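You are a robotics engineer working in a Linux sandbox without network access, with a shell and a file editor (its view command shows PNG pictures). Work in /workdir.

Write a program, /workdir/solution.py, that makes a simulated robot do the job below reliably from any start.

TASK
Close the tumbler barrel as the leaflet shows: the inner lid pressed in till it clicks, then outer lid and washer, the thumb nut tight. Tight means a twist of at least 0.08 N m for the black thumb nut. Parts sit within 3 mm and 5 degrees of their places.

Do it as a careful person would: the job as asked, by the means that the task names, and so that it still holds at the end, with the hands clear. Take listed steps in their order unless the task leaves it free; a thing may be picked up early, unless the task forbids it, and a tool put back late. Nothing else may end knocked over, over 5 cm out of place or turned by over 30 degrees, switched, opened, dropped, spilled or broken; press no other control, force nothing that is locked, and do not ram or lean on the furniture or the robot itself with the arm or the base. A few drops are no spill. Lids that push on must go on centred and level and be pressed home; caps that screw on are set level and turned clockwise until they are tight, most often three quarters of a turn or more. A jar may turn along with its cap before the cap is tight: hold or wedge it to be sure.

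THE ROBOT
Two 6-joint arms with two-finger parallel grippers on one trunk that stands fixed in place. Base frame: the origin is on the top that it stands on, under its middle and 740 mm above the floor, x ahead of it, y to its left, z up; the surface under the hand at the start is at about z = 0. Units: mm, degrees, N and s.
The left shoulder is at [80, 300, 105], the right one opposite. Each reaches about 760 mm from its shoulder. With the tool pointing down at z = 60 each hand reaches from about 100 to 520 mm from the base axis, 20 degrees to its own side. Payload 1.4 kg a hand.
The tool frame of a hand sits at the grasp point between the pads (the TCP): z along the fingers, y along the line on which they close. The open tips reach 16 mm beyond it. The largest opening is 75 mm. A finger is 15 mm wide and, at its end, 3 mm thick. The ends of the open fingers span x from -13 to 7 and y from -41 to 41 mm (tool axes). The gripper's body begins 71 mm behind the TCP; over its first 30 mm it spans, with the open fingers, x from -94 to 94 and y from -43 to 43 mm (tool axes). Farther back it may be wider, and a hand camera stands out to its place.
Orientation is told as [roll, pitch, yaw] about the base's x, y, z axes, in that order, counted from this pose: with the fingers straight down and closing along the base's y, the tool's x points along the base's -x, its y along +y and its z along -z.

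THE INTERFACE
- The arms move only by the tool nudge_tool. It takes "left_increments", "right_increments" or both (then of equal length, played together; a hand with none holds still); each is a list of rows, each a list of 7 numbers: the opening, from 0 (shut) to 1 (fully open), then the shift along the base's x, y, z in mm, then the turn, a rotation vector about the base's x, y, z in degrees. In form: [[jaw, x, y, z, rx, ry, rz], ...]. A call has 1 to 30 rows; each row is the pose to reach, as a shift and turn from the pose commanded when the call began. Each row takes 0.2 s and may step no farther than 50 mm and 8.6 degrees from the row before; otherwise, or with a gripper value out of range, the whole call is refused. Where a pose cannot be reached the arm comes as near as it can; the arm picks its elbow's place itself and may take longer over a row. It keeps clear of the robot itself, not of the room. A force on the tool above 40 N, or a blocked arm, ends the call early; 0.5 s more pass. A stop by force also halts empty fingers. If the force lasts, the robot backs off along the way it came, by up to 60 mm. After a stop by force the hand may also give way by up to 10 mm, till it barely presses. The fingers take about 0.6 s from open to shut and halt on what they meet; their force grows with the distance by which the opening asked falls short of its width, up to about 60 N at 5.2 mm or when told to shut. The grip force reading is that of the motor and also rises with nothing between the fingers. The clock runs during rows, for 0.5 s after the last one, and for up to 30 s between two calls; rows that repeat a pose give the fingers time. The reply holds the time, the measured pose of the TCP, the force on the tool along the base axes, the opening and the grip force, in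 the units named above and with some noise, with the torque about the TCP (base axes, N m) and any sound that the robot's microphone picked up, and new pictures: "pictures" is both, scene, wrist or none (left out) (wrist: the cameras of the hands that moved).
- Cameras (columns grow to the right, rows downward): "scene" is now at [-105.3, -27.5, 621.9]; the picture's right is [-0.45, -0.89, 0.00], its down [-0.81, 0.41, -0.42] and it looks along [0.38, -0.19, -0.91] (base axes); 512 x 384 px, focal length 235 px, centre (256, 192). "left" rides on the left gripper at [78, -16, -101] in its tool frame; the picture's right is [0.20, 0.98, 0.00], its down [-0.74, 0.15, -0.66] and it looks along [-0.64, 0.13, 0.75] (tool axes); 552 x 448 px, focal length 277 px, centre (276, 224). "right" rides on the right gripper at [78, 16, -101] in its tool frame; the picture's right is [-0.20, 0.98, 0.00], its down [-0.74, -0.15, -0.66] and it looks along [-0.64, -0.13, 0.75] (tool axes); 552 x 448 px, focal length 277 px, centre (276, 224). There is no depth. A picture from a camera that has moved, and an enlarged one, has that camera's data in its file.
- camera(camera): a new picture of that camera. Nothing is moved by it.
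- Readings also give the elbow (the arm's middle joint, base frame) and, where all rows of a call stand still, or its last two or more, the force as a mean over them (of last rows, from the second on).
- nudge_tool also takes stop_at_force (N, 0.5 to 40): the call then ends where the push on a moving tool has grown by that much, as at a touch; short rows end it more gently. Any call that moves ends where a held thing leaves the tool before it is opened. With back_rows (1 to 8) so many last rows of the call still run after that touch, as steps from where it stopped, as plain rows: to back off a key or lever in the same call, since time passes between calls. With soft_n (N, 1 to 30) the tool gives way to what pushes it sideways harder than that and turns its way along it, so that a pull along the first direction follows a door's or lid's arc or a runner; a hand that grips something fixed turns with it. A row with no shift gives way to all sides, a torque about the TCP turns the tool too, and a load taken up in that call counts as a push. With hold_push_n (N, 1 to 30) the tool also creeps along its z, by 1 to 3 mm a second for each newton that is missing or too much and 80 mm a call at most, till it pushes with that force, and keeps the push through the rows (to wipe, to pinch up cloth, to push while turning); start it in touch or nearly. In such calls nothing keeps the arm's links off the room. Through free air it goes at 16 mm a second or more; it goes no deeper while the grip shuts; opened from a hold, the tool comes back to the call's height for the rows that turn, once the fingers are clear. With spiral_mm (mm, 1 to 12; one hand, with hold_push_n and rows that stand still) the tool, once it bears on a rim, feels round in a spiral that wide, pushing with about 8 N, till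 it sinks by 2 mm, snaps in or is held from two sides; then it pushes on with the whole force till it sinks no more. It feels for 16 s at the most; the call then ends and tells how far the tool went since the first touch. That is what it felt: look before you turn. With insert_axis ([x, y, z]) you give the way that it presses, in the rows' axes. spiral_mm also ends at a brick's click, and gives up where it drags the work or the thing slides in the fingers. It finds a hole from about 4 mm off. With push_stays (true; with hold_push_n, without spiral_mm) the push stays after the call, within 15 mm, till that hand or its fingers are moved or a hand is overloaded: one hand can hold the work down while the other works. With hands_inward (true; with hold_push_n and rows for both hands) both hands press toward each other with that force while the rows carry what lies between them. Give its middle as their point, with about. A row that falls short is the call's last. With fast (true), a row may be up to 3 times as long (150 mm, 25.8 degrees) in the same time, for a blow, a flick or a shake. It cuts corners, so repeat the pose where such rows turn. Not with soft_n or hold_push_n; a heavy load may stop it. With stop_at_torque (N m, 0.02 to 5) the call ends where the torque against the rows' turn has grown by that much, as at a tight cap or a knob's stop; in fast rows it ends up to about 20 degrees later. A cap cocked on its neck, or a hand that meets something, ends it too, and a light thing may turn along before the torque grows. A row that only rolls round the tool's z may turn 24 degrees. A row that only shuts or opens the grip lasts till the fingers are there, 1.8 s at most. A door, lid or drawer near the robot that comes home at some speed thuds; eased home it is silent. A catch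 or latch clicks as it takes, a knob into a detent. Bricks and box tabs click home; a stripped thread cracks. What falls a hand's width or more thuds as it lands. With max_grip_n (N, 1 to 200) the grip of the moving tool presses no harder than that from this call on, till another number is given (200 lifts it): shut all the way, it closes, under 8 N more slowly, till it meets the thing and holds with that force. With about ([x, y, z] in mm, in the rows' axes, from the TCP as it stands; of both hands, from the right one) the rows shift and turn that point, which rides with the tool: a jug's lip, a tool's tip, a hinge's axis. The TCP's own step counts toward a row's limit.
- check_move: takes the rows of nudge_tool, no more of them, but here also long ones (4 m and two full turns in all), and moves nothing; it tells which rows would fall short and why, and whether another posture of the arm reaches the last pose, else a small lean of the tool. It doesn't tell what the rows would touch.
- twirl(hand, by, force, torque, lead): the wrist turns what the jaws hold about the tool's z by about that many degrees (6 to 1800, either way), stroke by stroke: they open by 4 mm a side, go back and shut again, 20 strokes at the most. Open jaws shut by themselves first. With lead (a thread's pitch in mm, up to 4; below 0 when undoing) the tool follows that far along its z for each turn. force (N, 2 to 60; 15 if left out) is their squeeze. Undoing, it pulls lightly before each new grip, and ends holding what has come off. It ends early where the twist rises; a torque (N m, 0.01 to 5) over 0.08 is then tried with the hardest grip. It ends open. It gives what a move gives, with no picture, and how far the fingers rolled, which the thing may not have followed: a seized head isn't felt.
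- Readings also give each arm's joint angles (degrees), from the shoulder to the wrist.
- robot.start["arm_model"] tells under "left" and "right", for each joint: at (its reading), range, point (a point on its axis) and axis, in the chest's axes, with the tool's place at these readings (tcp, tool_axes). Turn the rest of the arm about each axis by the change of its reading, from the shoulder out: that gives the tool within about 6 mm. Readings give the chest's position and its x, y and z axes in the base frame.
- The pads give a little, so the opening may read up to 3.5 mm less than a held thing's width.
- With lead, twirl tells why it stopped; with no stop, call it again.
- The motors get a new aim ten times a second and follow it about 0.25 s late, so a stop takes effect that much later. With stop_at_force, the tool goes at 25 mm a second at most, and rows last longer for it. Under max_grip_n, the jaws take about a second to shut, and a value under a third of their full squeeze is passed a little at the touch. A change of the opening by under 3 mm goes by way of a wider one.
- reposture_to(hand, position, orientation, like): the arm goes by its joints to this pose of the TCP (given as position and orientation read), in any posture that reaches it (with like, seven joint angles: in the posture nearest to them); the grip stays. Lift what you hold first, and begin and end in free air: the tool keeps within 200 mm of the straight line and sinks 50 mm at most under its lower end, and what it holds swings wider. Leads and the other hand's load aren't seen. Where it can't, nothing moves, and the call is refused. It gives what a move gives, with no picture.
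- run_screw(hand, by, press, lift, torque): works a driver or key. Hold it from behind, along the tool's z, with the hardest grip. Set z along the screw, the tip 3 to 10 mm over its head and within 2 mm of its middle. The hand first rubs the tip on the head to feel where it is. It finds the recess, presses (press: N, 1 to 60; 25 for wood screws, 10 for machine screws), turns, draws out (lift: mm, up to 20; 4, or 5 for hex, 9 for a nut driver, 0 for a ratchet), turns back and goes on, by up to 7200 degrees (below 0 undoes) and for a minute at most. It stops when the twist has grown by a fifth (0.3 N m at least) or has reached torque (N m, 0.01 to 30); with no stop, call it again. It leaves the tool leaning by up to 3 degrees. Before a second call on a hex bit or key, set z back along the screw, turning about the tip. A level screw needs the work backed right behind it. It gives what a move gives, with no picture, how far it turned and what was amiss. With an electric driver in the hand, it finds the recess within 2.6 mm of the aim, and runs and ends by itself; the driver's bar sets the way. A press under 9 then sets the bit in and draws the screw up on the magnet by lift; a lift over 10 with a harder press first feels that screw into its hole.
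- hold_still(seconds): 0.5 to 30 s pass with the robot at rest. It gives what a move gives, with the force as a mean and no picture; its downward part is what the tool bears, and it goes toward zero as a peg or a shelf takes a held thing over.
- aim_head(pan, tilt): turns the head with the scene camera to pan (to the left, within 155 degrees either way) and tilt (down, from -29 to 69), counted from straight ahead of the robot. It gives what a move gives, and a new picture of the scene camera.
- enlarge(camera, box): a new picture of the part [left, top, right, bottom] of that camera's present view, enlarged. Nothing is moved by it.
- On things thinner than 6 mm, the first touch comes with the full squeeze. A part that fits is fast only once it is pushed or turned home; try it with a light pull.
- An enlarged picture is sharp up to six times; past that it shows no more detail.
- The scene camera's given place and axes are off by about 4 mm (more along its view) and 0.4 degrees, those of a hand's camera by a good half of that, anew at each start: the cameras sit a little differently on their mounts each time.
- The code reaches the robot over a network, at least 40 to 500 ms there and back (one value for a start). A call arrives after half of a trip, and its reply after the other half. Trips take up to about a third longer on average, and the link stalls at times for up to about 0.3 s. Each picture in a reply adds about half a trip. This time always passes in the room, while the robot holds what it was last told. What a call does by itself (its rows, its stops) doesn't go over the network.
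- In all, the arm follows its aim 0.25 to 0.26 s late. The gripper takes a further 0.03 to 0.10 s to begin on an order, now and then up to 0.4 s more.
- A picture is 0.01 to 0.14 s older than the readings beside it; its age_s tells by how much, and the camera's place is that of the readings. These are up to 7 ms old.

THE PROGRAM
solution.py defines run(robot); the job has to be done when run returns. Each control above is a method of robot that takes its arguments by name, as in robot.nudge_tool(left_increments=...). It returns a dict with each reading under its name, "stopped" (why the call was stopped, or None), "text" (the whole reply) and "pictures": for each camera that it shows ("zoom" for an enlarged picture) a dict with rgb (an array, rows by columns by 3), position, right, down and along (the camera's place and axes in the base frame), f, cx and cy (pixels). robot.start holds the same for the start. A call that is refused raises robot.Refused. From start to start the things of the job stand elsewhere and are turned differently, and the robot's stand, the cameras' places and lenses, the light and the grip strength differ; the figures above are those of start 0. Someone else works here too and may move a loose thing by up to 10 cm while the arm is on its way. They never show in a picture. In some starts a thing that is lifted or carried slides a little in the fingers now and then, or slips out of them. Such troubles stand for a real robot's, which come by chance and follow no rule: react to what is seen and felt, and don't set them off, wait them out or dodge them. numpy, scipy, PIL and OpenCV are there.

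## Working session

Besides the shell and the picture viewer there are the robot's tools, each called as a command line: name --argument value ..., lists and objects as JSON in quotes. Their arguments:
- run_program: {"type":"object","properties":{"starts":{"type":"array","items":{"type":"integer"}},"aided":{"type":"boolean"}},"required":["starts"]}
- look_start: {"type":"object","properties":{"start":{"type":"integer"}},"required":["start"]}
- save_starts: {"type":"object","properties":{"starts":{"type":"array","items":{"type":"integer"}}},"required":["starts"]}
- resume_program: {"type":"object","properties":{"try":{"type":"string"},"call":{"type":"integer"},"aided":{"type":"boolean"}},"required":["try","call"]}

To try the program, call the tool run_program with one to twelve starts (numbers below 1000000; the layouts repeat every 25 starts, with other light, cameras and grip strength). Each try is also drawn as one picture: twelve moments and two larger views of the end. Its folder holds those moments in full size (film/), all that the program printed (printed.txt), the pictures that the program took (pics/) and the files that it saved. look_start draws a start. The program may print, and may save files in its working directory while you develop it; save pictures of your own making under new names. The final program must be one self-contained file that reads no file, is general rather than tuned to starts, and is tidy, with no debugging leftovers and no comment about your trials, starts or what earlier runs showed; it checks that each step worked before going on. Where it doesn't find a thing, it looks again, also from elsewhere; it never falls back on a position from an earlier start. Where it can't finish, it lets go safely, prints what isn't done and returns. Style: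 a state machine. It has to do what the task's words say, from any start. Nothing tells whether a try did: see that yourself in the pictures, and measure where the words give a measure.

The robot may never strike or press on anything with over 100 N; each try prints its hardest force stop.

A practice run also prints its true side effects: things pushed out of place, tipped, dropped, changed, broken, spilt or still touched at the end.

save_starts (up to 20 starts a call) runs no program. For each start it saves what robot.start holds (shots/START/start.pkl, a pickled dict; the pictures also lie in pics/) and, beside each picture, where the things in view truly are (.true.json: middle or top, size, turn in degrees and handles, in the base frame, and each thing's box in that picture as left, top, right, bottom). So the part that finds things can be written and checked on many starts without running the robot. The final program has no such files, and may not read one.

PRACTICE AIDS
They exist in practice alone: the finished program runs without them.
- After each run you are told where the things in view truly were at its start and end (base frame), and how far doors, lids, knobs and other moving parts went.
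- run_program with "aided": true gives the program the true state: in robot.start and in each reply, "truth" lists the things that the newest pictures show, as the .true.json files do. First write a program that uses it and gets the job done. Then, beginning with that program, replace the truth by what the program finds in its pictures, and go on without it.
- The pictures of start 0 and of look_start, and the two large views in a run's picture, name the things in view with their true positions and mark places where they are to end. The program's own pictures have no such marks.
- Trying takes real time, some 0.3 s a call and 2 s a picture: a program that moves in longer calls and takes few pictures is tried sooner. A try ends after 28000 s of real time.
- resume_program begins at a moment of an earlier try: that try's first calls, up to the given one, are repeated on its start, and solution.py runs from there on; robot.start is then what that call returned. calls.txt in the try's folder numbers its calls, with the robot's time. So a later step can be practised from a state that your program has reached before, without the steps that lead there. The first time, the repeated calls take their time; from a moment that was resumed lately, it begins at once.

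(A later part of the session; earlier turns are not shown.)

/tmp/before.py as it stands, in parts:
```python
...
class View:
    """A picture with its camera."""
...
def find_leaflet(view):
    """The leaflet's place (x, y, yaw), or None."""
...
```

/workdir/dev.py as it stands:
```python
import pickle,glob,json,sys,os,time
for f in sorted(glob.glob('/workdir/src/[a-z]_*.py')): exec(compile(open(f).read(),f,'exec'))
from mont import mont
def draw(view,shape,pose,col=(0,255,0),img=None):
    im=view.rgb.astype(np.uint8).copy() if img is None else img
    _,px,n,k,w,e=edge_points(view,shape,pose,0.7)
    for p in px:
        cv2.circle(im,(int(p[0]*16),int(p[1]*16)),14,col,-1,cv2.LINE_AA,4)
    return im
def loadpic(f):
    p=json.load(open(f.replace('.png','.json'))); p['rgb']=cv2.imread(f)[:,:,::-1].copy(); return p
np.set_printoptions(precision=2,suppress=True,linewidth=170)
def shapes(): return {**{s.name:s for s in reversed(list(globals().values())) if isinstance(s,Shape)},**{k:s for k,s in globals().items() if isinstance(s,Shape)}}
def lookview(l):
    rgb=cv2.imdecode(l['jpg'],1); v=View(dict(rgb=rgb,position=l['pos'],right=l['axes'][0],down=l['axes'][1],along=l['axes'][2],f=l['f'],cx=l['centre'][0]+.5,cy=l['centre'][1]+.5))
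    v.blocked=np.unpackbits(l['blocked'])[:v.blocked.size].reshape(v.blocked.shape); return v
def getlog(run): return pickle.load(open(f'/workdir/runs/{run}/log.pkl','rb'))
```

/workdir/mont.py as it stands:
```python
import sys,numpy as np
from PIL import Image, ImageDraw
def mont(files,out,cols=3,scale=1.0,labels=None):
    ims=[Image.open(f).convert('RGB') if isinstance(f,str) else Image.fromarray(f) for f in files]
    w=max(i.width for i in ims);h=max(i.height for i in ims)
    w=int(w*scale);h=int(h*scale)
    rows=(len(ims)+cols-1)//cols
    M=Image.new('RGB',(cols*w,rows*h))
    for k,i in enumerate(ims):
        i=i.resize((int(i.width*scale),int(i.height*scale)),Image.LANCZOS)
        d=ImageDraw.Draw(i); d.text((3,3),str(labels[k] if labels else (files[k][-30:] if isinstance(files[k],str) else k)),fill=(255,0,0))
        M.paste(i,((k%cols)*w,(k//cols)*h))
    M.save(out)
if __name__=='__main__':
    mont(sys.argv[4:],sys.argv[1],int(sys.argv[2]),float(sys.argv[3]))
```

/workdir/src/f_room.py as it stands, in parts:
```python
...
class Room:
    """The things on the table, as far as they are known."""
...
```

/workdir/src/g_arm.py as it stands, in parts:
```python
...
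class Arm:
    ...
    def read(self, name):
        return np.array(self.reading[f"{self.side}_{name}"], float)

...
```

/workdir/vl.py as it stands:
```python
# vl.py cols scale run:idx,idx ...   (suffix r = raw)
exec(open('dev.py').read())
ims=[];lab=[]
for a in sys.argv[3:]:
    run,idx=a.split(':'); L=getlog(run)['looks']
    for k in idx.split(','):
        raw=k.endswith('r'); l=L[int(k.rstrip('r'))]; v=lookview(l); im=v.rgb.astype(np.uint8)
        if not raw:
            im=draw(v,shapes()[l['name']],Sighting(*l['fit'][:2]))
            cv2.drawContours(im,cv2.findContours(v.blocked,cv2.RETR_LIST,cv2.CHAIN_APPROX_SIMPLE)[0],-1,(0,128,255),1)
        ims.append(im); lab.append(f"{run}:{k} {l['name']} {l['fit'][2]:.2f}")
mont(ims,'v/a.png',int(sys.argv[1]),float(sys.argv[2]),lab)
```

View /workdir/runs/032_start201/film.png

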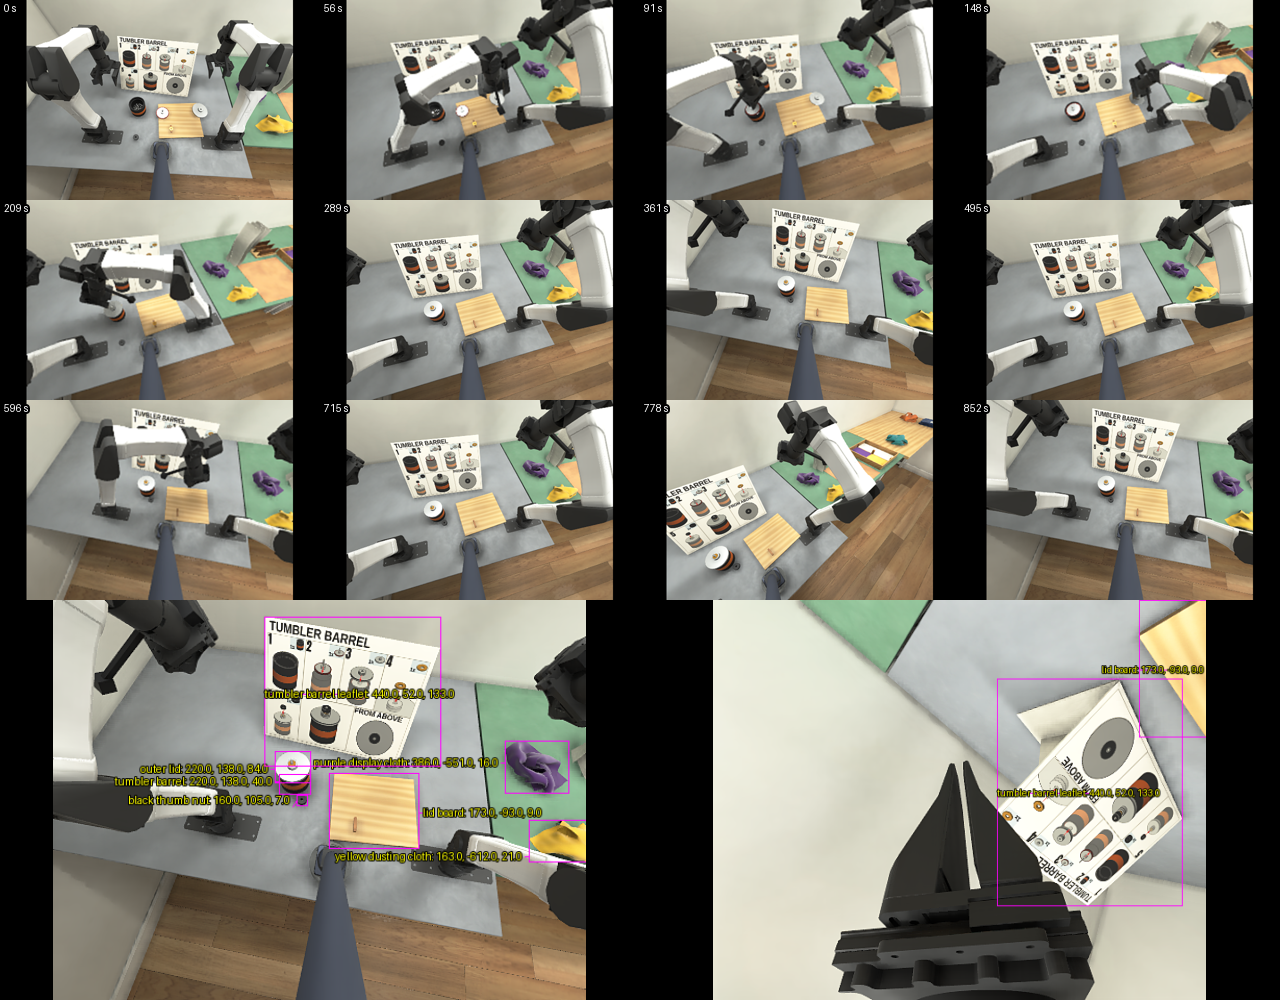

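```bash
cd /workdir && ls runs/032_start201 && wc -l runs/032_start201/calls.txt && cut -c1-110 runs/032_start201/calls.txt | sed -n '150,480p' | awk '{print $1,$2,$3,$4,$5,$6}' | grep -v nudge_tool | tr '\n' ';' | cut -c1-7000; ls runs/032_start201/pics | grep png | tr '\n' ' '; cat vg.py
```

```text
calls.txt
film
film.png
pics
printed.txt
solution.py
478 runs/032_start201/calls.txt
150 271.9 s enlarge  ;153 278.4 s enlarge  ;157 289.3 s aim_head  ;158 289.7 s enlarge  ;159 290.2 s enlarge  ;160 290.6 s enlarge  ;161 291.1 s enlarge  ;164 302.6 s enlarge  ;169 314.0 s aim_head  ;170 314.4 s enlarge  ;171 314.9 s enlarge  ;172 315.4 s enlarge  ;173 315.8 s enlarge  ;176 327.6 s enlarge  ;181 339.2 s aim_head  ;182 339.7 s enlarge  ;183 340.2 s enlarge  ;184 340.6 s enlarge  ;185 341.1 s enlarge  ;186 345.7 s enlarge  ;187 346.8 s enlarge  ;188 347.8 s enlarge  ;189 350.1 s aim_head  ;190 350.6 s enlarge  ;191 351.0 s enlarge  ;192 351.5 s enlarge  ;193 351.9 s enlarge  ;194 356.7 s enlarge  ;195 357.6 s enlarge  ;196 358.6 s enlarge  ;197 361.2 s aim_head  ;198 361.7 s enlarge  ;199 362.2 s enlarge  ;200 362.6 s enlarge  ;201 363.1 s enlarge  ;202 368.2 s enlarge  ;203 369.6 s enlarge  ;204 370.7 s enlarge  ;206 377.0 s camera  ;207 379.6 s enlarge  ;208 380.6 s enlarge  ;209 381.3 s enlarge  ;211 384.3 s camera  ;212 388.5 s enlarge  ;213 389.1 s enlarge  ;214 389.9 s enlarge  ;216 393.1 s camera  ;217 396.2 s enlarge  ;218 397.2 s enlarge  ;219 398.1 s enlarge  ;221 401.9 s camera  ;222 404.3 s enlarge  ;223 405.2 s enlarge  ;225 408.4 s camera  ;226 410.3 s enlarge  ;227 411.2 s enlarge  ;228 412.0 s enlarge  ;232 420.9 s camera  ;233 423.5 s enlarge  ;234 424.3 s enlarge  ;235 425.1 s enlarge  ;237 433.0 s camera  ;238 435.0 s enlarge  ;239 435.8 s enlarge  ;240 436.6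 s enlarge  ;242 439.2 s camera  ;243 441.8 s enlarge  ;244 442.6 s enlarge  ;245 443.6 s enlarge  ;247 449.4 s camera  ;248 452.7 s enlarge  ;249 453.5 s enlarge  ;251 456.1 s camera  ;252 459.1 s enlarge  ;254 462.2 s camera  ;255 464.4 s enlarge  ;256 465.3 s enlarge  ;257 466.0 s enlarge  ;259 469.2 s camera  ;260 471.4 s enlarge  ;261 472.0 s enlarge  ;262 472.5 s enlarge  ;264 479.0 s camera  ;265 481.5 s enlarge  ;266 482.4 s enlarge  ;268 485.1 s camera  ;269 487.3 s enlarge  ;270 488.1 s enlarge  ;271 488.9 s enlarge  ;274 494.7 s aim_head  ;275 495.2 s enlarge  ;276 495.7 s enlarge  ;277 496.1 s enlarge  ;278 496.6 s enlarge  ;281 508.1 s enlarge  ;285 518.5 s aim_head  ;286 518.9 s enlarge  ;287 519.4 s enlarge  ;288 519.9 s enlarge  ;289 520.3 s enlarge  ;292 532.5 s enlarge  ;297 543.9 s aim_head  ;298 544.3 s enlarge  ;299 544.8 s enlarge  ;300 545.2 s enlarge  ;301 545.7 s enlarge  ;302 549.8 s enlarge  ;303 550.7 s enlarge  ;304 551.7 s enlarge  ;305 554.0 s aim_head  ;306 554.4 s enlarge  ;307 554.9 s enlarge  ;308 555.4 s enlarge  ;309 555.8 s enlarge  ;310 559.7 s enlarge  ;311 560.7 s enlarge  ;312 561.6 s enlarge  ;313 564.2 s aim_head  ;314 564.6 s enlarge  ;315 565.1 s enlarge  ;316 565.5 s enlarge  ;317 566.0 s enlarge  ;318 571.1 s enlarge  ;319 572.2 s enlarge  ;320 573.3 s enlarge  ;322 579.1 s camera  ;323 581.8 s enlarge  ;324 582.6 s enlarge  ;326 585.1 s camera  ;327 587.9 s enlarge  ;328 588.6 s enlarge  ;329 589.5 s enlarge  ;331 592.4 s camera  ;332 595.9 s enlarge  ;333 596.8 s enlarge  ;334 597.5 s enlarge  ;336 601.4 s camera  ;337 604.3 s enlarge  ;338 605.2 s enlarge  ;339 605.9 s enlarge  ;341 610.4 s camera  ;342 612.0 s enlarge  ;343 612.9 s enlarge  ;344 613.8 s enlarge  ;348 622.0 s camera  ;349 624.0 s enlarge  ;350 625.0 s enlarge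  ;351 625.7 s enlarge  ;353 632.6 s camera  ;354 635.1 s enlarge  ;355 635.8 s enlarge  ;356 636.7 s enlarge  ;358 639.7 s camera  ;359 641.6 s enlarge  ;360 642.5 s enlarge  ;361 643.3 s enlarge  ;363 646.0 s camera  ;364 647.4 s enlarge  ;365 648.3 s enlarge  ;366 649.0 s enlarge  ;369 658.5 s camera  ;370 661.2 s enlarge  ;371 662.0 s enlarge  ;372 662.9 s enlarge  ;374 665.5 s camera  ;375 667.8 s enlarge  ;376 668.7 s enlarge  ;377 669.5 s enlarge  ;379 673.5 s camera  ;380 676.2 s enlarge  ;381 676.8 s enlarge  ;383 680.2 s camera  ;384 682.0 s enlarge  ;385 682.9 s enlarge  ;386 683.9 s enlarge  ;388 687.2 s camera  ;389 688.7 s enlarge  ;390 689.5 s enlarge  ;391 690.2 s enlarge  ;393 698.3 s camera  ;394 700.6 s enlarge  ;395 701.4 s enlarge  ;396 702.1 s enlarge  ;398 704.7 s camera  ;399 707.4 s enlarge  ;400 708.1 s enlarge  ;401 708.8 s enlarge  ;404 714.6 s aim_head  ;405 715.1 s enlarge  ;406 715.6 s enlarge  ;407 716.0 s enlarge  ;408 716.5 s enlarge  ;411 728.5 s enlarge  ;416 740.1 s aim_head  ;417 740.6 s enlarge  ;418 741.1 s enlarge  ;419 741.5 s enlarge  ;420 742.0 s enlarge  ;423 753.9 s enlarge  ;428 765.6 s aim_head  ;429 766.1 s enlarge  ;430 766.6 s enlarge  ;431 767.0 s enlarge  ;432 767.5 s enlarge  ;433 773.3 s enlarge  ;434 774.4 s enlarge  ;435 775.3 s enlarge  ;436 777.6 s aim_head  ;437 778.0 s enlarge  ;438 778.5 s enlarge  ;439 778.9 s enlarge  ;440 779.4 s enlarge  ;441 784.1 s enlarge  ;442 785.2 s enlarge  ;443 786.3 s enlarge  ;444 788.8 s aim_head  ;445 789.3 s enlarge  ;446 789.7 s enlarge  ;447 790.2 s enlarge  ;448 790.6 s enlarge  ;449 795.6 s enlarge  ;450 796.7 s enlarge  ;451 797.8 s enlarge  ;453 803.6 s camera  ;454 806.1 s enlarge  ;455 807.2 s enlarge  ;456 808.1 s enlarge  ;458 810.7 s camera  ;459 813.5 s enlarge  ;460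 814.3 s enlarge  ;461 815.0 s enlarge  ;463 817.7 s camera  ;464 821.0 s enlarge  ;465 821.8 s enlarge  ;467 824.8 s camera  ;468 828.2 s enlarge  ;469 829.0 s enlarge  ;474 841.6 s enlarge  ;
000_left.png 000_right.png 000_scene.png 006_scene.png 007_zoom.png 008_zoom.png 009_zoom.png 010_zoom.png 013_zoom.png 016_zoom.png 019_zoom.png 022_zoom.png 026_zoom.png 029_zoom.png 038_zoom.png 041_zoom.png 042_zoom.png 044_zoom.png 046_zoom.png 058_zoom.png 066_zoom.png 068_zoom.png 073_zoom.png 075_zoom.png 078_zoom.png 081_zoom.png 085_zoom.png 087_zoom.png 100_zoom.png 102_zoom.png 103_zoom.png 106_zoom.png 107_zoom.png 127_zoom.png 133_zoom.png 134_zoom.png 140_zoom.png 142_zoom.png 150_zoom.png 152_zoom.png 153_zoom.png 156_zoom.png 157_zoom.png 158_zoom.png 174_zoom.png 178_zoom.png 179_zoom.png 183_zoom.png 187_scene.png 188_zoom.png 189_zoom.png 190_zoom.png 191_zoom.png 194_zoom.png 200_scene.png 201_zoom.png 202_zoom.png 203_zoom.png 204_zoom.png 207_zoom.png 213_scene.png 214_zoom.png 215_zoom.png 216_zoom.png 217_zoom.png 218_zoom.png 219_zoom.png 220_zoom.png 221_scene.png 222_zoom.png 223_zoom.png 224_zoom.png 225_zoom.png 226_zoom.png 227_zoom.png 228_zoom.png 229_scene.png 230_zoom.png 231_zoom.png 232_zoom.png 233_zoom.png 234_zoom.png 235_zoom.png 236_zoom.png 238_left.png 239_zoom.png 240_zoom.png 242_zoom.png 244_left.png 245_zoom.png 246_zoom.png 247_zoom.png 249_left.png 250_zoom.png 251_zoom.png 252_zoom.png 255_left.png 256_zoom.png 257_zoom.png 259_left.png 260_zoom.png 261_zoom.png 262_zoom.png 266_right.png 267_zoom.png 269_zoom.png 270_zoom.png 272_right.png 273_zoom.png 274_zoom.png 275_zoom.png 277_right.png 278_zoom.png 279_zoom.png 280_zoom.png 283_right.png 284_zoom.png 285_zoom.png 287_right.png 288_zoom.png 290_right.png 291_zoom.png 292_zoom.png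 293_zoom.png 295_right.png 296_zoom.png 297_zoom.png 298_zoom.png 301_right.png 302_zoom.png 303_zoom.png 305_right.png 306_zoom.png 307_zoom.png 308_zoom.png 311_scene.png 312_zoom.png 313_zoom.png 314_zoom.png 315_zoom.png 318_zoom.png 322_scene.png 323_zoom.png 324_zoom.png 325_zoom.png 326_zoom.png 329_zoom.png 334_scene.png 335_zoom.png 336_zoom.png 337_zoom.png 338_zoom.png 339_zoom.png 340_zoom.png 341_zoom.png 342_scene.png 343_zoom.png 344_zoom.png 345_zoom.png 346_zoom.png 347_zoom.png 348_zoom.png 349_zoom.png 350_scene.png 351_zoom.png 352_zoom.png 353_zoom.png 354_zoom.png 355_zoom.png 356_zoom.png 357_zoom.png 359_left.png 360_zoom.png 361_zoom.png 363_left.png 364_zoom.png 365_zoom.png 366_zoom.png 368_left.png 369_zoom.png 371_zoom.png 372_zoom.png 374_left.png 375_zoom.png 376_zoom.png 377_zoom.png 379_left.png 380_zoom.png 381_zoom.png 382_zoom.png 386_right.png 387_zoom.png 388_zoom.png 389_zoom.png 392_right.png 393_zoom.png 394_zoom.png 395_zoom.png 397_right.png 398_zoom.png 399_zoom.png 400_zoom.png 402_right.png 403_zoom.png 404_zoom.png 405_zoom.png 408_right.png 409_zoom.png 410_zoom.png 411_zoom.png 413_right.png 414_zoom.png 416_zoom.png 417_zoom.png 419_right.png 420_zoom.png 421_zoom.png 423_right.png 424_zoom.png 425_zoom.png 426_zoom.png 428_right.png 429_zoom.png 430_zoom.png 431_zoom.png 433_right.png 434_zoom.png 435_zoom.png 436_zoom.png 439_right.png 440_zoom.png 441_zoom.png 442_zoom.png 445_scene.png 446_zoom.png 447_zoom.png 448_zoom.png 449_zoom.png 452_zoom.png 457_scene.png 458_zoom.png 459_zoom.png 460_zoom.png 461_zoom.png 464_zoom.png 469_scene.png 470_zoom.png 471_zoom.png 472_zoom.png 473_zoom.png 474_zoom.png 475_zoom.png 476_zoom.png 477_scene.png 478_zoom.png 479_zoom.png 480_zoom.png 481_zoom.png 482_zoom.png 483_zoom.png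 484_zoom.png 485_scene.png 486_zoom.png 487_zoom.png 488_zoom.png 489_zoom.png 490_zoom.png 491_zoom.png 492_zoom.png 494_left.png 495_zoom.png 496_zoom.png 497_zoom.png 499_left.png 500_zoom.png 501_zoom.png 502_zoom.png 504_left.png 505_zoom.png 506_zoom.png 508_left.png 509_zoom.png 510_zoom.png 516_zoom.png # like vl.py with gamma boost
exec(open('dev.py').read())
ims=[];lab=[]
for a in sys.argv[3:]:
    run,idx=a.split(':'); L=getlog(run)['looks']
    for k in idx.split(','):
        l=L[int(k.rstrip('rn'))]; v=lookview(l); im=(255*(v.rgb/255)**0.45).astype(np.uint8); sh=shapes()[l['name']]; p=Sighting(*l['fit'][:2]); s=l['fit'][2]
        if k.endswith('n'): p=locate(v,sh,Sighting(*l['guess']),*l['args']); s=p.support
        if not k.endswith('r'): im=draw(v,sh,p,img=np.ascontiguousarray(im))
        ims.append(im); lab.append(f"{run}:{k} {l['name']} {s:.2f}")
mont(ims,'v/a.png',int(sys.argv[1]),float(sys.argv[2]),lab)
```

```bash
cd /workdir && cat dev.py | head -80; cat runs/032_start201/pics/187_scene.json; cat runs/032_start201/pics/188_zoom.json; cat t28.py
```

```text
import pickle,glob,json,sys,os,time
for f in sorted(glob.glob('/workdir/src/[a-z]_*.py')): exec(compile(open(f).read(),f,'exec'))
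from mont import mont
def draw(view,shape,pose,col=(0,255,0),img=None):
    im=view.rgb.astype(np.uint8).copy() if img is None else img
    _,px,n,k,w,e=edge_points(view,shape,pose,0.7)
    for p in px:
        cv2.circle(im,(int(p[0]*16),int(p[1]*16)),14,col,-1,cv2.LINE_AA,4)
    return im
def loadpic(f):
    p=json.load(open(f.replace('.png','.json'))); p['rgb']=cv2.imread(f)[:,:,::-1].copy(); return p
np.set_printoptions(precision=2,suppress=True,linewidth=170)
def shapes(): return {**{s.name:s for s in reversed(list(globals().values())) if isinstance(s,Shape)},**{k:s for k,s in globals().items() if isinstance(s,Shape)}}
def lookview(l):
    rgb=cv2.imdecode(l['jpg'],1); v=View(dict(rgb=rgb,position=l['pos'],right=l['axes'][0],down=l['axes'][1],along=l['axes'][2],f=l['f'],cx=l['centre'][0]+.5,cy=l['centre'][1]+.5))
    v.blocked=np.unpackbits(l['blocked'])[:v.blocked.size].reshape(v.blocked.shape); return v
def getlog(run): return pickle.load(open(f'/workdir/runs/{run}/log.pkl','rb'))
{"position": [-95.0, -17.3, 627.5], "right": [-0.2578, -0.9662, 0.0], "down": [-0.8369, 0.2233, -0.4997], "along": [0.4828, -0.1288, -0.8662], "f": 233.5, "cx": 256.0, "cy": 192.0, "age_s": 0.098}{"position": [-95.0, -17.3, 627.5], "right": [-0.2578, -0.9662, 0.0], "down": [-0.8369, 0.2233, -0.4997], "along": [0.4828, -0.1288, -0.8662], "f": 649.7, "cx": 473.0, "cy": 292.2, "age_s": 0.092}import pickle,sys,re,numpy as np
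run,part=sys.argv[1:3]
name={'INNER':'inner lid','OUTER':'outer lid','WASHER':'brass washer','NUT':'black thumb nut'}[part]
L=pickle.load(open(f'runs/{run}/log.pkl','rb')); on=False; n=0
for l in open(f'runs/{run}/log.txt'):
    if '== carry '+part in l: on=True
    if on and re.search('== (screw|let_go|press|recover)',l): break
    if on:
        c=int(l[1:l.index(']')]); tr={t['name']:t for k in L['calls'][:c] for t in k[2].get('truth') or []}
        t=tr.get(name); b=tr.get('tumbler barrel')
        if 'sunk' in l or 'rubbed' in l:
            n+=1
            if n>4: continue
        if n>4 and 'lowered' not in l: continue
        print(l.strip()[:150],'| true',t and (np.array(t['centre'])-[*b['centre'][:2],0]).tolist(),t and t['tilt'])
```

```bash
cd /workdir && python3 - <<'EOF'
exec(open('dev.py').read())
from PIL import Image
ims=[np.array(Image.open(f'runs/032_start201/pics/{n}.png').convert('RGB')) for n in ['183_zoom','194_zoom','207_zoom','188_zoom','189_zoom','190_zoom','191_zoom','218_zoom','219_zoom','220_zoom','238_left','244_left']]
ims=[cv2.resize(i,(512,400)) for i in ims]
mont(ims,'v/a.png',4,0.75,['183_zoom','194_zoom','207_zoom','188_zoom','189_zoom','190_zoom','191_zoom','218_zoom','219_zoom','220_zoom','238_left','244_left'])
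EOF
```

```text
(no output)
```

View /workdir/v/a.png

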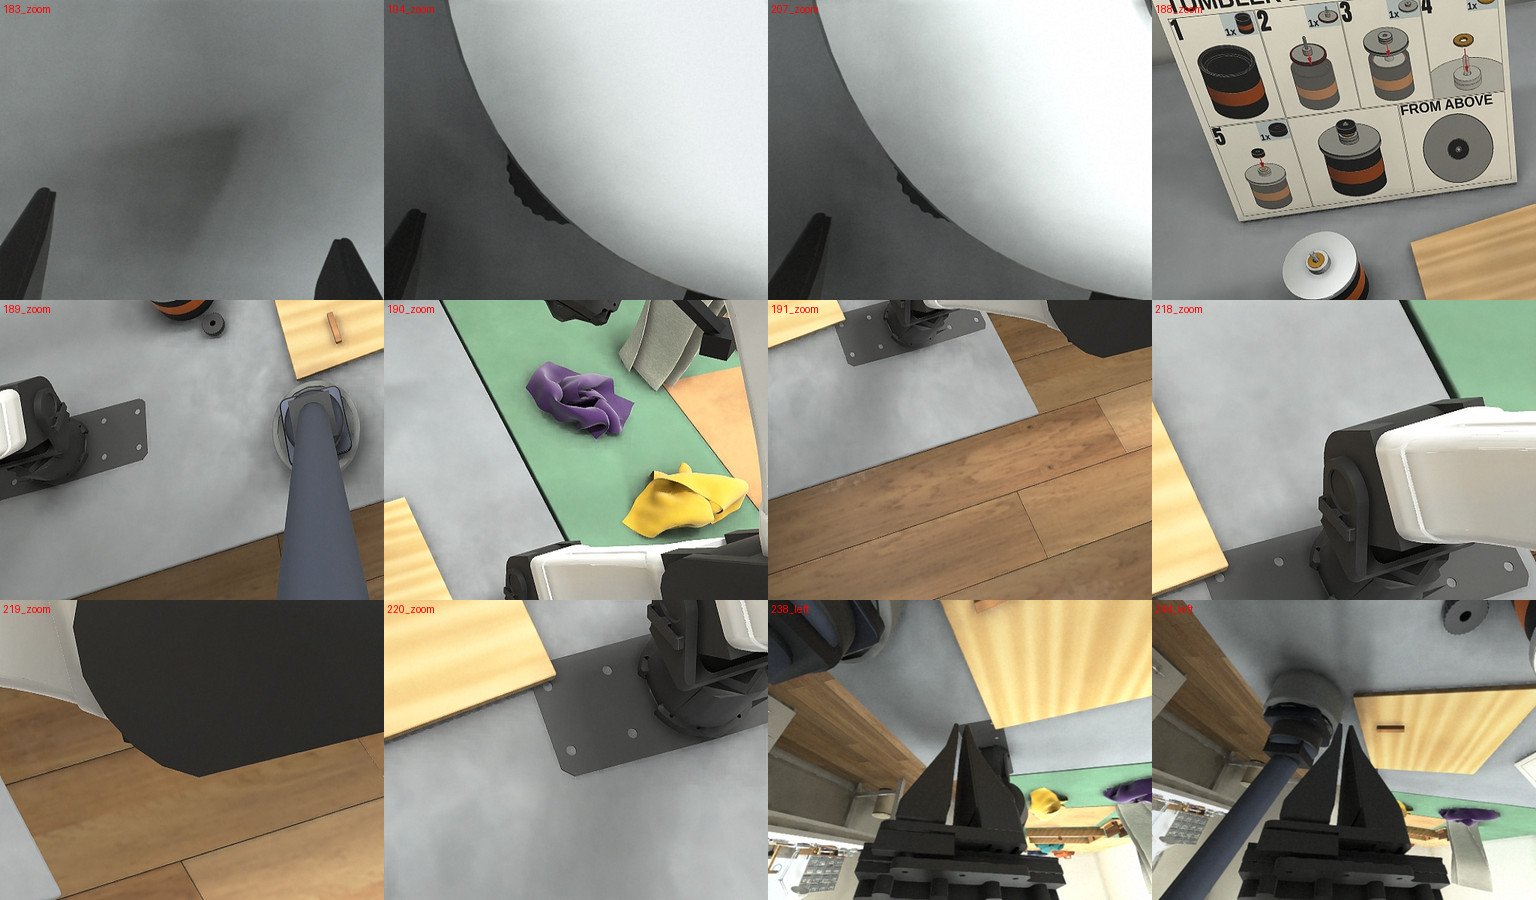

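```bash
cd /workdir && python3 - <<'EOF'
import re,itertools
for r in ('032_start211','032_start208'):
    print(r)
    L=[l.split() for l in open(f'runs/{r}/calls.txt')]
    print(open(f'runs/{r}/calls.txt').read()[:400])
    s=''
    for k,g in itertools.groupby(L,key=lambda l:l[3]):
        g=list(g); s+=f"{g[0][0]}@{float(g[0][1]):.0f}:{k[:3]}{len(g)} "
    print(s[:3500])
EOF
```

```text
032_start211
1 2.8 s nudge_tool
2 5.3 s nudge_tool
3 6.7 s nudge_tool
4 9.3 s nudge_tool
5 10.4 s aim_head
6 10.5 s enlarge
7 10.7 s enlarge
8 10.8 s enlarge
9 10.9 s enlarge
10 33.6 s aim_head
11 33.7 s enlarge
12 33.8 s enlarge
13 33.9 s enlarge
14 34.0 s enlarge
15 37.0 s aim_head
16 37.1 s enlarge
17 37.2 s enlarge
18 37.3 s enlarge
19 37.5 s enlarge
20 41.4 s nudge_tool
21 41.5 s enlarge
22 45.1 s nudge_t
1@3:nud4 5@10:aim1 6@10:enl4 10@34:aim1 11@34:enl4 15@37:aim1 16@37:enl4 20@41:nud1 21@42:enl1 22@45:nud1 23@45:enl1 24@50:nud1 25@50:enl1 26@56:nud1 27@56:enl1 28@58:nud2 30@60:enl1 31@62:nud1 32@62:enl1 33@63:nud7 40@70:enl1 41@74:nud1 42@74:enl2 44@78:nud1 45@78:enl2 47@80:nud17 64@96:enl1 65@97:nud6 71@103:enl2 73@106:nud2 75@111:aim1 76@111:enl7 83@122:nud2 85@125:enl1 86@129:nud2 88@132:aim1 89@132:enl7 96@144:nud2 98@147:enl1 99@149:nud1 100@149:enl1 101@150:nud13 114@163:enl1 115@167:nud1 116@167:enl2 118@171:nud1 119@171:enl2 121@173:nud14 135@186:enl1 136@188:nud16 152@202:enl1 153@204:nud20 173@223:enl1 174@225:nud4 178@228:enl2 180@232:nud2 182@236:aim1 183@236:enl5 188@249:nud2 190@252:enl1 191@253:nud1 192@253:enl1 193@254:nud6 199@261:enl1 200@266:nud1 201@266:enl2 203@268:nud1 204@268:enl3 207@270:nud16 223@285:enl1 224@287:nud4 228@290:enl2 230@294:nud2 232@298:aim1 233@298:enl4 237@304:nud2 239@307:enl1 240@309:nud2 242@310:enl1 243@311:nud10 253@322:enl1 254@325:nud1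 255@326:enl2 257@329:nud1 258@329:enl3 261@331:nud16 277@346:enl1 278@348:nud4 282@353:enl1 283@355:nud13 296@378:enl1 297@380:nud9 306@400:enl1 307@401:nud12 319@423:enl1 320@424:nud8 328@441:enl1 329@442:nud11 340@463:enl1 341@464:nud12 353@489:enl1 354@490:nud15 369@516:enl1 370@517:nud12 382@541:enl1 383@542:nud15 398@569:enl1 399@570:nud7 406@588:enl1 407@590:nud8 415@610:enl1 416@611:nud14 430@638:enl1 431@640:nud12 443@652:enl1 444@654:nud13 457@670:enl2 459@673:nud2 
032_start208
1 3.1 s nudge_tool
2 5.7 s nudge_tool
3 7.0 s nudge_tool
4 9.7 s nudge_tool
5 10.9 s aim_head
6 11.2 s enlarge
7 11.4 s enlarge
8 11.6 s enlarge
9 11.9 s enlarge
10 37.1 s nudge_tool
11 37.3 s enlarge
12 40.3 s nudge_tool
13 40.4 s enlarge
14 45.6 s nudge_tool
15 45.8 s enlarge
16 52.5 s nudge_tool
17 52.6 s enlarge
18 54.3 s nudge_tool
19 59.4 s nudge_tool
20 59.5 s enlarge
21 61.6 s nudge_tool
2
1@3:nud4 5@11:aim1 6@11:enl4 10@37:nud1 11@37:enl1 12@40:nud1 13@40:enl1 14@46:nud1 15@46:enl1 16@52:nud1 17@53:enl1 18@54:nud2 20@60:enl1 21@62:nud1 22@62:enl1 23@63:nud10 33@74:enl1 34@78:nud1 35@78:enl2 37@82:nud1 38@82:enl2 40@83:cam1 41@85:enl1 42@90:nud1 43@90:enl1 44@92:nud14 58@107:enl1 59@110:nud1 60@110:enl1 61@111:nud7 68@118:enl1 69@124:nud1 70@124:enl2 72@128:nud1 73@128:enl2 75@130:nud15 90@146:enl1 91@147:nud7 98@156:enl2 100@158:nud2 102@162:enl1 103@164:nud1 104@164:enl1 105@166:nud9 114@175:enl1 115@179:nud1 116@179:enl2 118@184:nud1 119@184:enl2 121@187:nud19 140@207:enl1 141@208:nud4 145@212:enl2 147@214:nud2 149@219:enl1 150@220:nud1 151@221:enl1 152@222:nud4 156@226:enl1 157@229:nud1 158@230:enl2 160@231:nud1 161@231:enl3 164@234:nud16 180@250:enl1 181@251:nud11 192@262:enl1 193@264:nud11 204@274:enl1 205@276:nud11 216@287:enl1 217@288:nud13 230@301:enl1 231@303:nud11 242@314:enl1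 243@315:nud11 254@326:enl1 255@328:nud10 265@337:enl1 266@339:nud12 278@351:enl1 279@352:nud11 290@363:enl1 291@364:nud17 308@382:enl1 309@383:nud17 326@401:enl1 327@402:nud12 339@414:enl1 340@416:nud15 355@431:enl1 356@433:nud20 376@453:enl1 377@455:nud12 389@467:enl1 390@468:nud15 405@483:enl1 406@485:nud12 418@497:enl1 419@498:nud12 431@511:enl1 432@512:nud19 451@532:enl1 452@534:nud4 456@538:enl2 458@540:nud2 460@544:enl1 461@546:nud1 462@546:enl1 463@548:nud6 469@554:enl1 470@558:nud1 471@559:enl2 473@562:nud1 474@562:enl3 477@565:nud8 485@573:enl1 486@574:nud17 503@592:enl1 504@593:nud10 514@603:enl1 515@604:nud17 532@622:enl1 533@623:nud15 548@638:enl1 549@640:nud19 568@660:enl1 569@662:nud5 574@668:enl1 575@670:nud8 583@686:enl1 584@687:nud11 595@705:enl1 596@706:nud7 603@720:enl1 604@722:nud14 618@743:enl1 619@744:nud7 626@759:enl1 627@761:nud9 636@778:enl1 637@780:nud13 650@800:enl1 651@802:nud7 658@815:enl1 659@816:nud13 672@836:enl1 673@838:nud11 684@856:enl1 685@857:nud15 700@880:enl1 701@882:nud8 709@898:enl1 710@899:nud7 717@914:enl1 718@915:nud7 725@929:enl1 726@930:nud8 734@946:enl1 735@947:nud15 750@971:enl1 751@973:nud8 759@989:enl1 760@990:nud7 767@1005:enl1 768@1006:nud13 781@1028:enl1 782@1030:nud7 789@1044:enl1 790@1046:nud9 799@1062:enl1 800@1064:nud9 809@1076:enl1 810@1077:nud16 826@1096:enl2 828@1099:nud2 
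```

View /workdir/runs/032_start211/film.png

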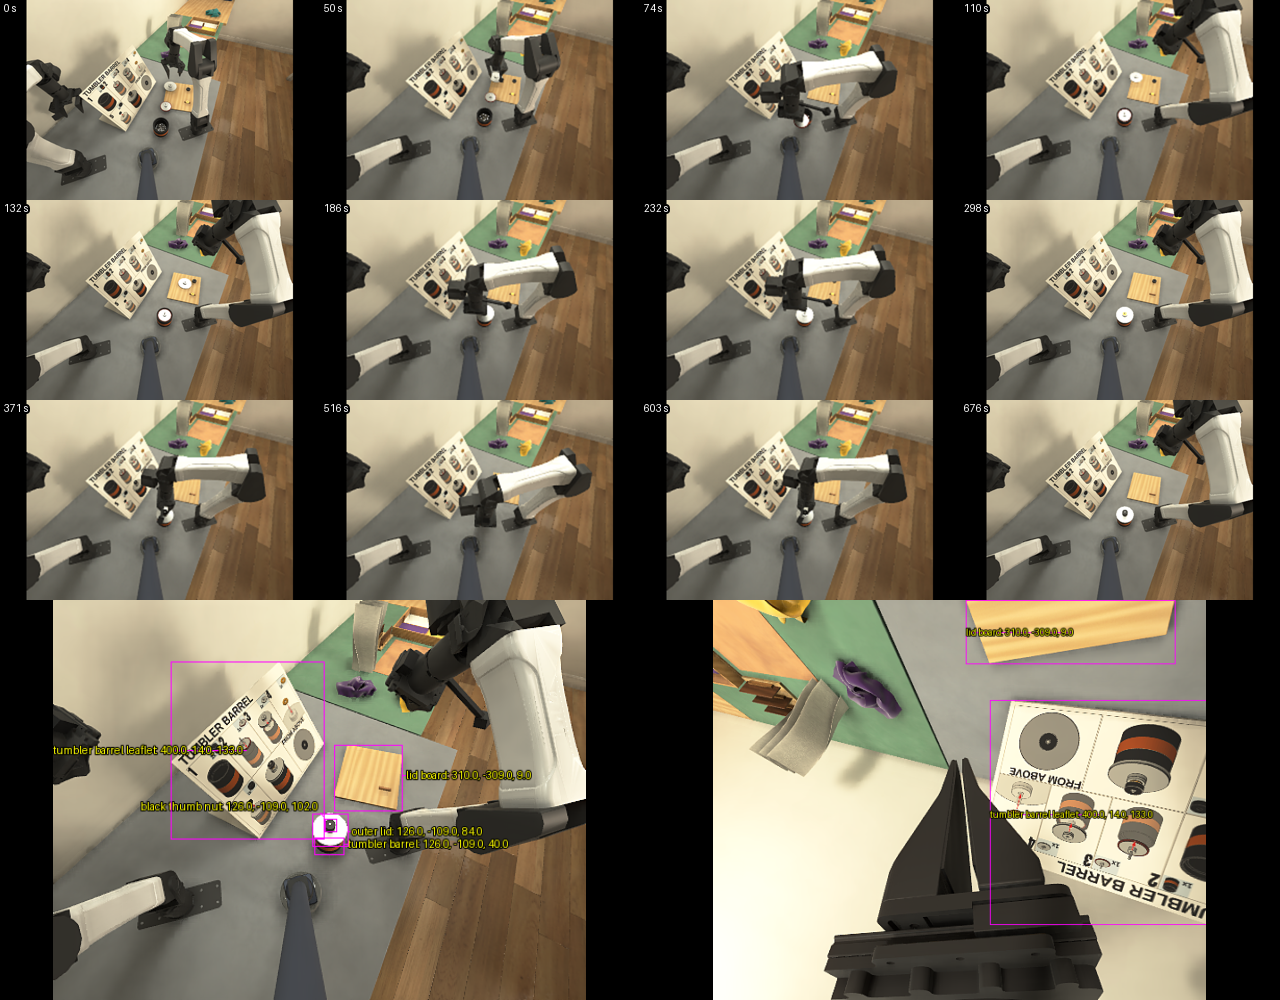

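```bash
cd /workdir && ls *.py | tr '\n' ' '; ls runs/032_start211/pics | head -40 | tr '\n' ' '; cat > r211.py <<'EOF'
exec(open('dev.py').read())
import glob
P='runs/032_start211/pics/'
pics=sorted(glob.glob(P+'*.png'))
room=Room()
room.leaflet=find_leaflet(View(loadpic(P+'000_scene.png'))); print('leaflet',room.leaflet)
for f in pics[3:22]: print(f[-14:],end=' ')
EOF
python3 r211.py; cat lay.py
```

```text
cal2.py cal3.py calib.py dev.py devtools.py e1.py e10.py e11.py e2.py e3.py e4.py e5.py e6.py e7.py e8.py e9.py ed1.py exp.py lag.py lay.py mkres.py mont.py off.py probe.py res.py show.py show2.py sl.py solution.py st.py sv.py sv2.py sv3.py t1.py t10.py t11.py t12.py t13.py t14.py t14b.py t15.py t16.py t17.py t18.py t19.py t2.py t20.py t21.py t22.py t23.py t24.py t25.py t26.py t27.py t28.py t29.py t3.py t30.py t31.py t32.py t33.py t4.py t5.py t6.py t7.py t8.py t9.py unw.py vc.py vg.py vl.py x1.py x2.py x3.py x4.py 000_left.json 000_left.png 000_right.json 000_right.png 000_scene.json 000_scene.png 006_scene.json 006_scene.png 007_zoom.json 007_zoom.png 008_zoom.json 008_zoom.png 009_zoom.json 009_zoom.png 010_zoom.json 010_zoom.png 011_scene.json 011_scene.png 012_zoom.json 012_zoom.png 013_zoom.json 013_zoom.png 014_zoom.json 014_zoom.png 015_zoom.json 015_zoom.png 016_scene.json 016_scene.png 017_zoom.json 017_zoom.png 018_zoom.json 018_zoom.png 019_zoom.json 019_zoom.png 020_zoom.json 020_zoom.png 022_zoom.json 022_zoom.png 025_zoom.json 025_zoom.png leaflet [393.   21.  -41.8]
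/006_scene.png s/007_zoom.png s/008_zoom.png s/009_zoom.png s/010_zoom.png /011_scene.png s/012_zoom.png s/013_zoom.png s/014_zoom.png s/015_zoom.png /016_scene.png s/017_zoom.png s/018_zoom.png s/019_zoom.png s/020_zoom.png s/022_zoom.png s/025_zoom.png s/028_zoom.png s/031_zoom.png # offline layouts
from off import *
import json,time
NAMES={'tumbler barrel':BARREL,'inner lid':INNER,'outer lid':OUTER,'black thumb nut':NUT,'brass washer':WASHER}
def things(i):
    T={}
    for k in (i,i+25):
        for cam in ('left','right','scene'):
            f=f'/workdir/shots/{k}/pics/000_{cam}.true.json'
            if os.path.exists(f): T.update({o['name']:o for o in json.load(open(f))['things']})
    for d in glob.glob('/workdir/runs/*/log.pkl'):
        if int(d.split('start')[1].split('/')[0])%25==i and len([n for n in NAMES if n in T])<5:
            for c in pickle.load(open(d,'rb'))['calls'][:12]:
                for t in c[2].get('truth') or []: T.setdefault(t['name'],t)
    return T
try: TT=pickle.load(open('/workdir/lay.pkl','rb'))
except Exception: TT=[things(i) for i in range(25)]; pickle.dump(TT,open('/workdir/lay.pkl','wb'))
def reading(q):
    r={}
    for s in q:
        a,p,_=forward(s,q[s]); r[s+'_position']=p; r[s+'_orientation']=Rotation.from_matrix(a@DOWN).as_euler('xyz',degrees=True); r[s+'_grip_width']=75.
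    return r
START=pickle.load(open('/workdir/shots/0/start.pkl','rb'))
def make(i):
    T=TT[i]; r=FakeRobot(); r.start=START; job=Job(r); room=job.room
    b,l=T['lid board'],T['tumbler barrel leaflet']
    room.board=np.array([*b['centre'][:2],b['yaw']%180.]); room.leaflet=np.array([*l['centre'][:2],l['yaw']*1.])
    for n,sh in NAMES.items():
        if n in T: c=np.array(T[n]['centre'],float); c[2]=RIB_TOP if sh is WASHER else room.ground(c)
        elif sh is WASHER: c=min(room.hints(WASHER),key=lambda p:norm(p-laid_out(np.array([[-50.,-55,17]]),np.array([[*b['centre'][:2],b['yaw']]]))[0,0]))
        else: continue
        room.put(sh,Sighting(c))
    for h in job.hands: h.reading=reading(PARKED); h.margin=18.; h.lookouts=[0,0,0]; h.park=lambda:None
    return job
if __name__=='__main__':
    for i in range(25):
        job=make(i); out=f'{i}'; t=time.time()
        while job.todo:
            if job.part in job.room.parts:
                try: job.choose(); out+=f" | {job.part.name[:3]} {job.hand.side[0]} {job.tilt or ''} {'' if job.aside is None else job.aside.foot}"
                except Trouble as e: out+=f' | {e}'
            job.next_part()
        print(out,round(time.time()-t,1))
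```

```bash
cd /workdir && ls runs/032_start208/pics | grep png | sed -n '30,75p' | tr '\n' ' '; cat devtools.py
```

```text
107_zoom.png 117_zoom.png 118_zoom.png 121_zoom.png 123_zoom.png 135_zoom.png 137_zoom.png 138_zoom.png 141_zoom.png 142_zoom.png 164_zoom.png 169_zoom.png 170_zoom.png 174_zoom.png 176_zoom.png 181_zoom.png 183_zoom.png 184_zoom.png 187_zoom.png 188_zoom.png 189_zoom.png 207_zoom.png 220_zoom.png 233_zoom.png 246_zoom.png 260_zoom.png 273_zoom.png 286_zoom.png 298_zoom.png 311_zoom.png 324_zoom.png 343_zoom.png 362_zoom.png 375_zoom.png 392_zoom.png 414_zoom.png 428_zoom.png 444_zoom.png 458_zoom.png 471_zoom.png 492_zoom.png 497_zoom.png 498_zoom.png 502_zoom.png 504_zoom.png 511_zoom.png 
import pickle,time,traceback,io,base64,zlib
LOGF=open('log.txt','w'); CALLS=[]; LOOKS=[]; ROB=[None]; SNAPS=[]; JOB=[None]; RESUME=None; HOOKS={}
np.set_printoptions(precision=2,suppress=True,linewidth=200)
def P(*a): print(f'[{len(CALLS)}]',*a,file=LOGF); LOGF.flush()
GN={id(v):k for k,v in list(globals().items()) if isinstance(v,Shape) or (isinstance(v,type) and v.__module__==View.__module__)}
class Spy:
    def __init__(s,robot): s._r=robot; s.start=robot.start; s.Refused=robot.Refused; s.truth={}; ROB[0]=s
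    def __getattr__(s,n):
        if n.startswith('_'): raise AttributeError(n)
        f=getattr(s._r,n)
        def g(**k):
            try: r=f(**k)
            except s.Refused as e:
                CALLS.append((n,k,{'refused':str(e)})); P('REFUSED',e); raise
            CALLS.append((n,k,{a:b for a,b in r.items() if a!='pictures'}))
            for o in r.get('truth') or []: s.truth[o['name']]=o
            if r.get('stopped'): P('STOP',r['stopped'][:200])
            if r.get('heard'): P('HEARD',r['heard'])
            if 'spiral_mm' in k: P('SPIRAL',r['text'][-400:].replace('\n',' | '))
            return r
        return g
_locate=locate
def locate(view,shape,guess,*a,**k):
    p=_locate(view,shape,guess,*a,**k)
    if view.size[0]<600 and a[0]>0:
        h=JOB[0] and JOB[0].hand
        LOOKS.append(dict(call=len(CALLS),name=GN[id(shape)],jpg=cv2.imencode('.png',view.rgb.astype(np.uint8))[1],pos=view.pos,axes=view.axes,f=view.f,centre=view.centre,blocked=np.packbits(view.blocked),guess=(guess.foot,guess.axis),args=a,fit=(p.foot,p.axis,p.support,p.seen),hand=h and (h.side,h.joints,*h.pose()),held=bool(h and h.load and h.load[0] is shape)))
        w=p.moved(*h.pose()).foot if view.pos[2]<0 else p.foot
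        P(' look',len(LOOKS)-1,GN[id(shape)],'foot',p.foot,'off',p.foot-guess.foot,f'tilt {angle(p.axis,guess.axis):.1f} sup {p.support:.2f} seen {p.seen:.2f} at',w)
    return p
def dump():
    pickle.dump(dict(calls=CALLS,looks=LOOKS,snaps=SNAPS),open('log.pkl','wb'))
def T(name):
    o=ROB[0].truth.get(name); return o and (o['centre'],o['yaw'],o['tilt'],o['foot_top_z'])
def S(h,t=''):
    a,p=h.pose(); P(t,'tcp',p,f'roll {h.joints[5]:.0f}','F',np.array(h.reading.get(h.side+'_mean force',h.read('ft_force'))),'M',h.read('ft_torque'),'w',h.read('grip_width'))
class Pk(pickle.Pickler):
    def persistent_id(s,o):
        if o is ROB[0]: return 'robot'
        if isinstance(o,dict) and 'pictures' in o: return 'reading'
        if isinstance(o,np.ndarray) and o.size>100000: return ('zeros',o.shape,str(o.dtype))
        return GN.get(id(o))
class Un(pickle.Unpickler):
    def persistent_load(s,k): return ROB[0] if k=='robot' else ROB[0].start if k=='reading' else np.zeros(k[1],k[2]) if isinstance(k,tuple) else globals()[k]
def snap(job):
    b=io.BytesIO(); Pk(b).dump(job); return base64.b64encode(zlib.compress(b.getvalue())).decode()
DEPTH=[0]
def logged(name):
    f=getattr(Job,name)
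    def g(self):
        if not DEPTH[0]:
            SNAPS.append((len(CALLS),name,snap(self)))
            P('==',name,self.todo and GN[id(self.part)],self.hand.side,f"t={self.hand.reading['t']:.0f}")
        DEPTH[0]+=1
        try:
            if name in HOOKS: HOOKS[name](self)
            r=f(self)
        except Trouble as e:
            P('TROUBLE',e); raise
        except Exception: P(traceback.format_exc()[-900:]); raise
        finally: DEPTH[0]-=1
        if name=='survey': P({s.name:p.foot.round(0).tolist() for s,p in self.room.parts.items()},self.room.board)
        if name=='choose': P('tilt',self.tilt,'aside',self.aside and self.aside.foot,'err',self.hand.errors)
        return r
    g.__name__=name; setattr(Job,name,g)
for n in 'survey sweep search_barrel choose pick set_aside turn_over carry insert press let_go inspect screw press_stud finish recover give_up'.split(): logged(n)
_lower=Arm.lower
def lower(s,*a,**k):
    r=_lower(s,*a,**k); S(s,f'lowered, left {r:.1f}'); return r
Arm.lower=lower
_sink=Arm.sink
def sink(s,*a,**k):
    r=_sink(s,*a,**k); S(s,f'sunk, left {r:.1f}'); return r
Arm.sink=sink
_fe=Hand.fit_errors
def fe(s):
    r=_fe(s)
    if r[1]>s.misfit+15: P(f'MISFIT +{r[1]-s.misfit:.0f} marks {len(s.marks)}')
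    return r
Hand.fit_errors=fe
_wheel=Hand.wheel
def wheel(s,held,tg,a,b,*c,**k):
    r=_wheel(s,held,tg,a,b,*c,**k); S(s,f'wheel {a:.0f}>{b:.0f} at {yaw_of(held,tg,s.pose()[0]):.0f}')
    if k and s.robot.truth: P(T('black thumb nut'),T('tumbler barrel')[:2],T('inner lid')[1],T('outer lid')[1])
    return r
Hand.wheel=wheel
_sits=Job.sits
def sits(s,p):
    r=_sits(s,p); P('SITS',s.part.name,r,p.foot-s.seat().foot,f'tilt {angle(p.axis,s.seat().axis):.1f} sup {p.support:.2f}'); return r
Job.sits=sits
def run(robot):
    robot=Spy(robot)
    try:
        if RESUME:
            job=JOB[0]=Un(io.BytesIO(zlib.decompress(base64.b64decode(RESUME[1])))).load()
            r=robot.hold_still(seconds=0.5)
            for h in job.hands:
                h.reading=r; h.__dict__.setdefault('barred',[]); h.__dict__.setdefault('vias',np.array([PARKED[h.side]]*2))
                if 'lookouts' not in h.__dict__:
                    h.chance=np.random.default_rng(0); h.eye_known=h.__dict__['ready']; h.lookouts=[h.joints]*3*h.eye_known; h.misfit=_fe(h)[1] if h.marks else 0.
            for o,d in ((job,dict(origin=None,tries=0)),(job.room,dict(stale=set(),rib=None))):
                for k,v in d.items(): o.__dict__.setdefault(k,v)
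            job.run(getattr(job,RESUME[0]))
        else:
            job=JOB[0]=Job(robot); job.run(job.survey)
    except Exception: P(traceback.format_exc()[-1200:]); print('EXC')
    dump()
```

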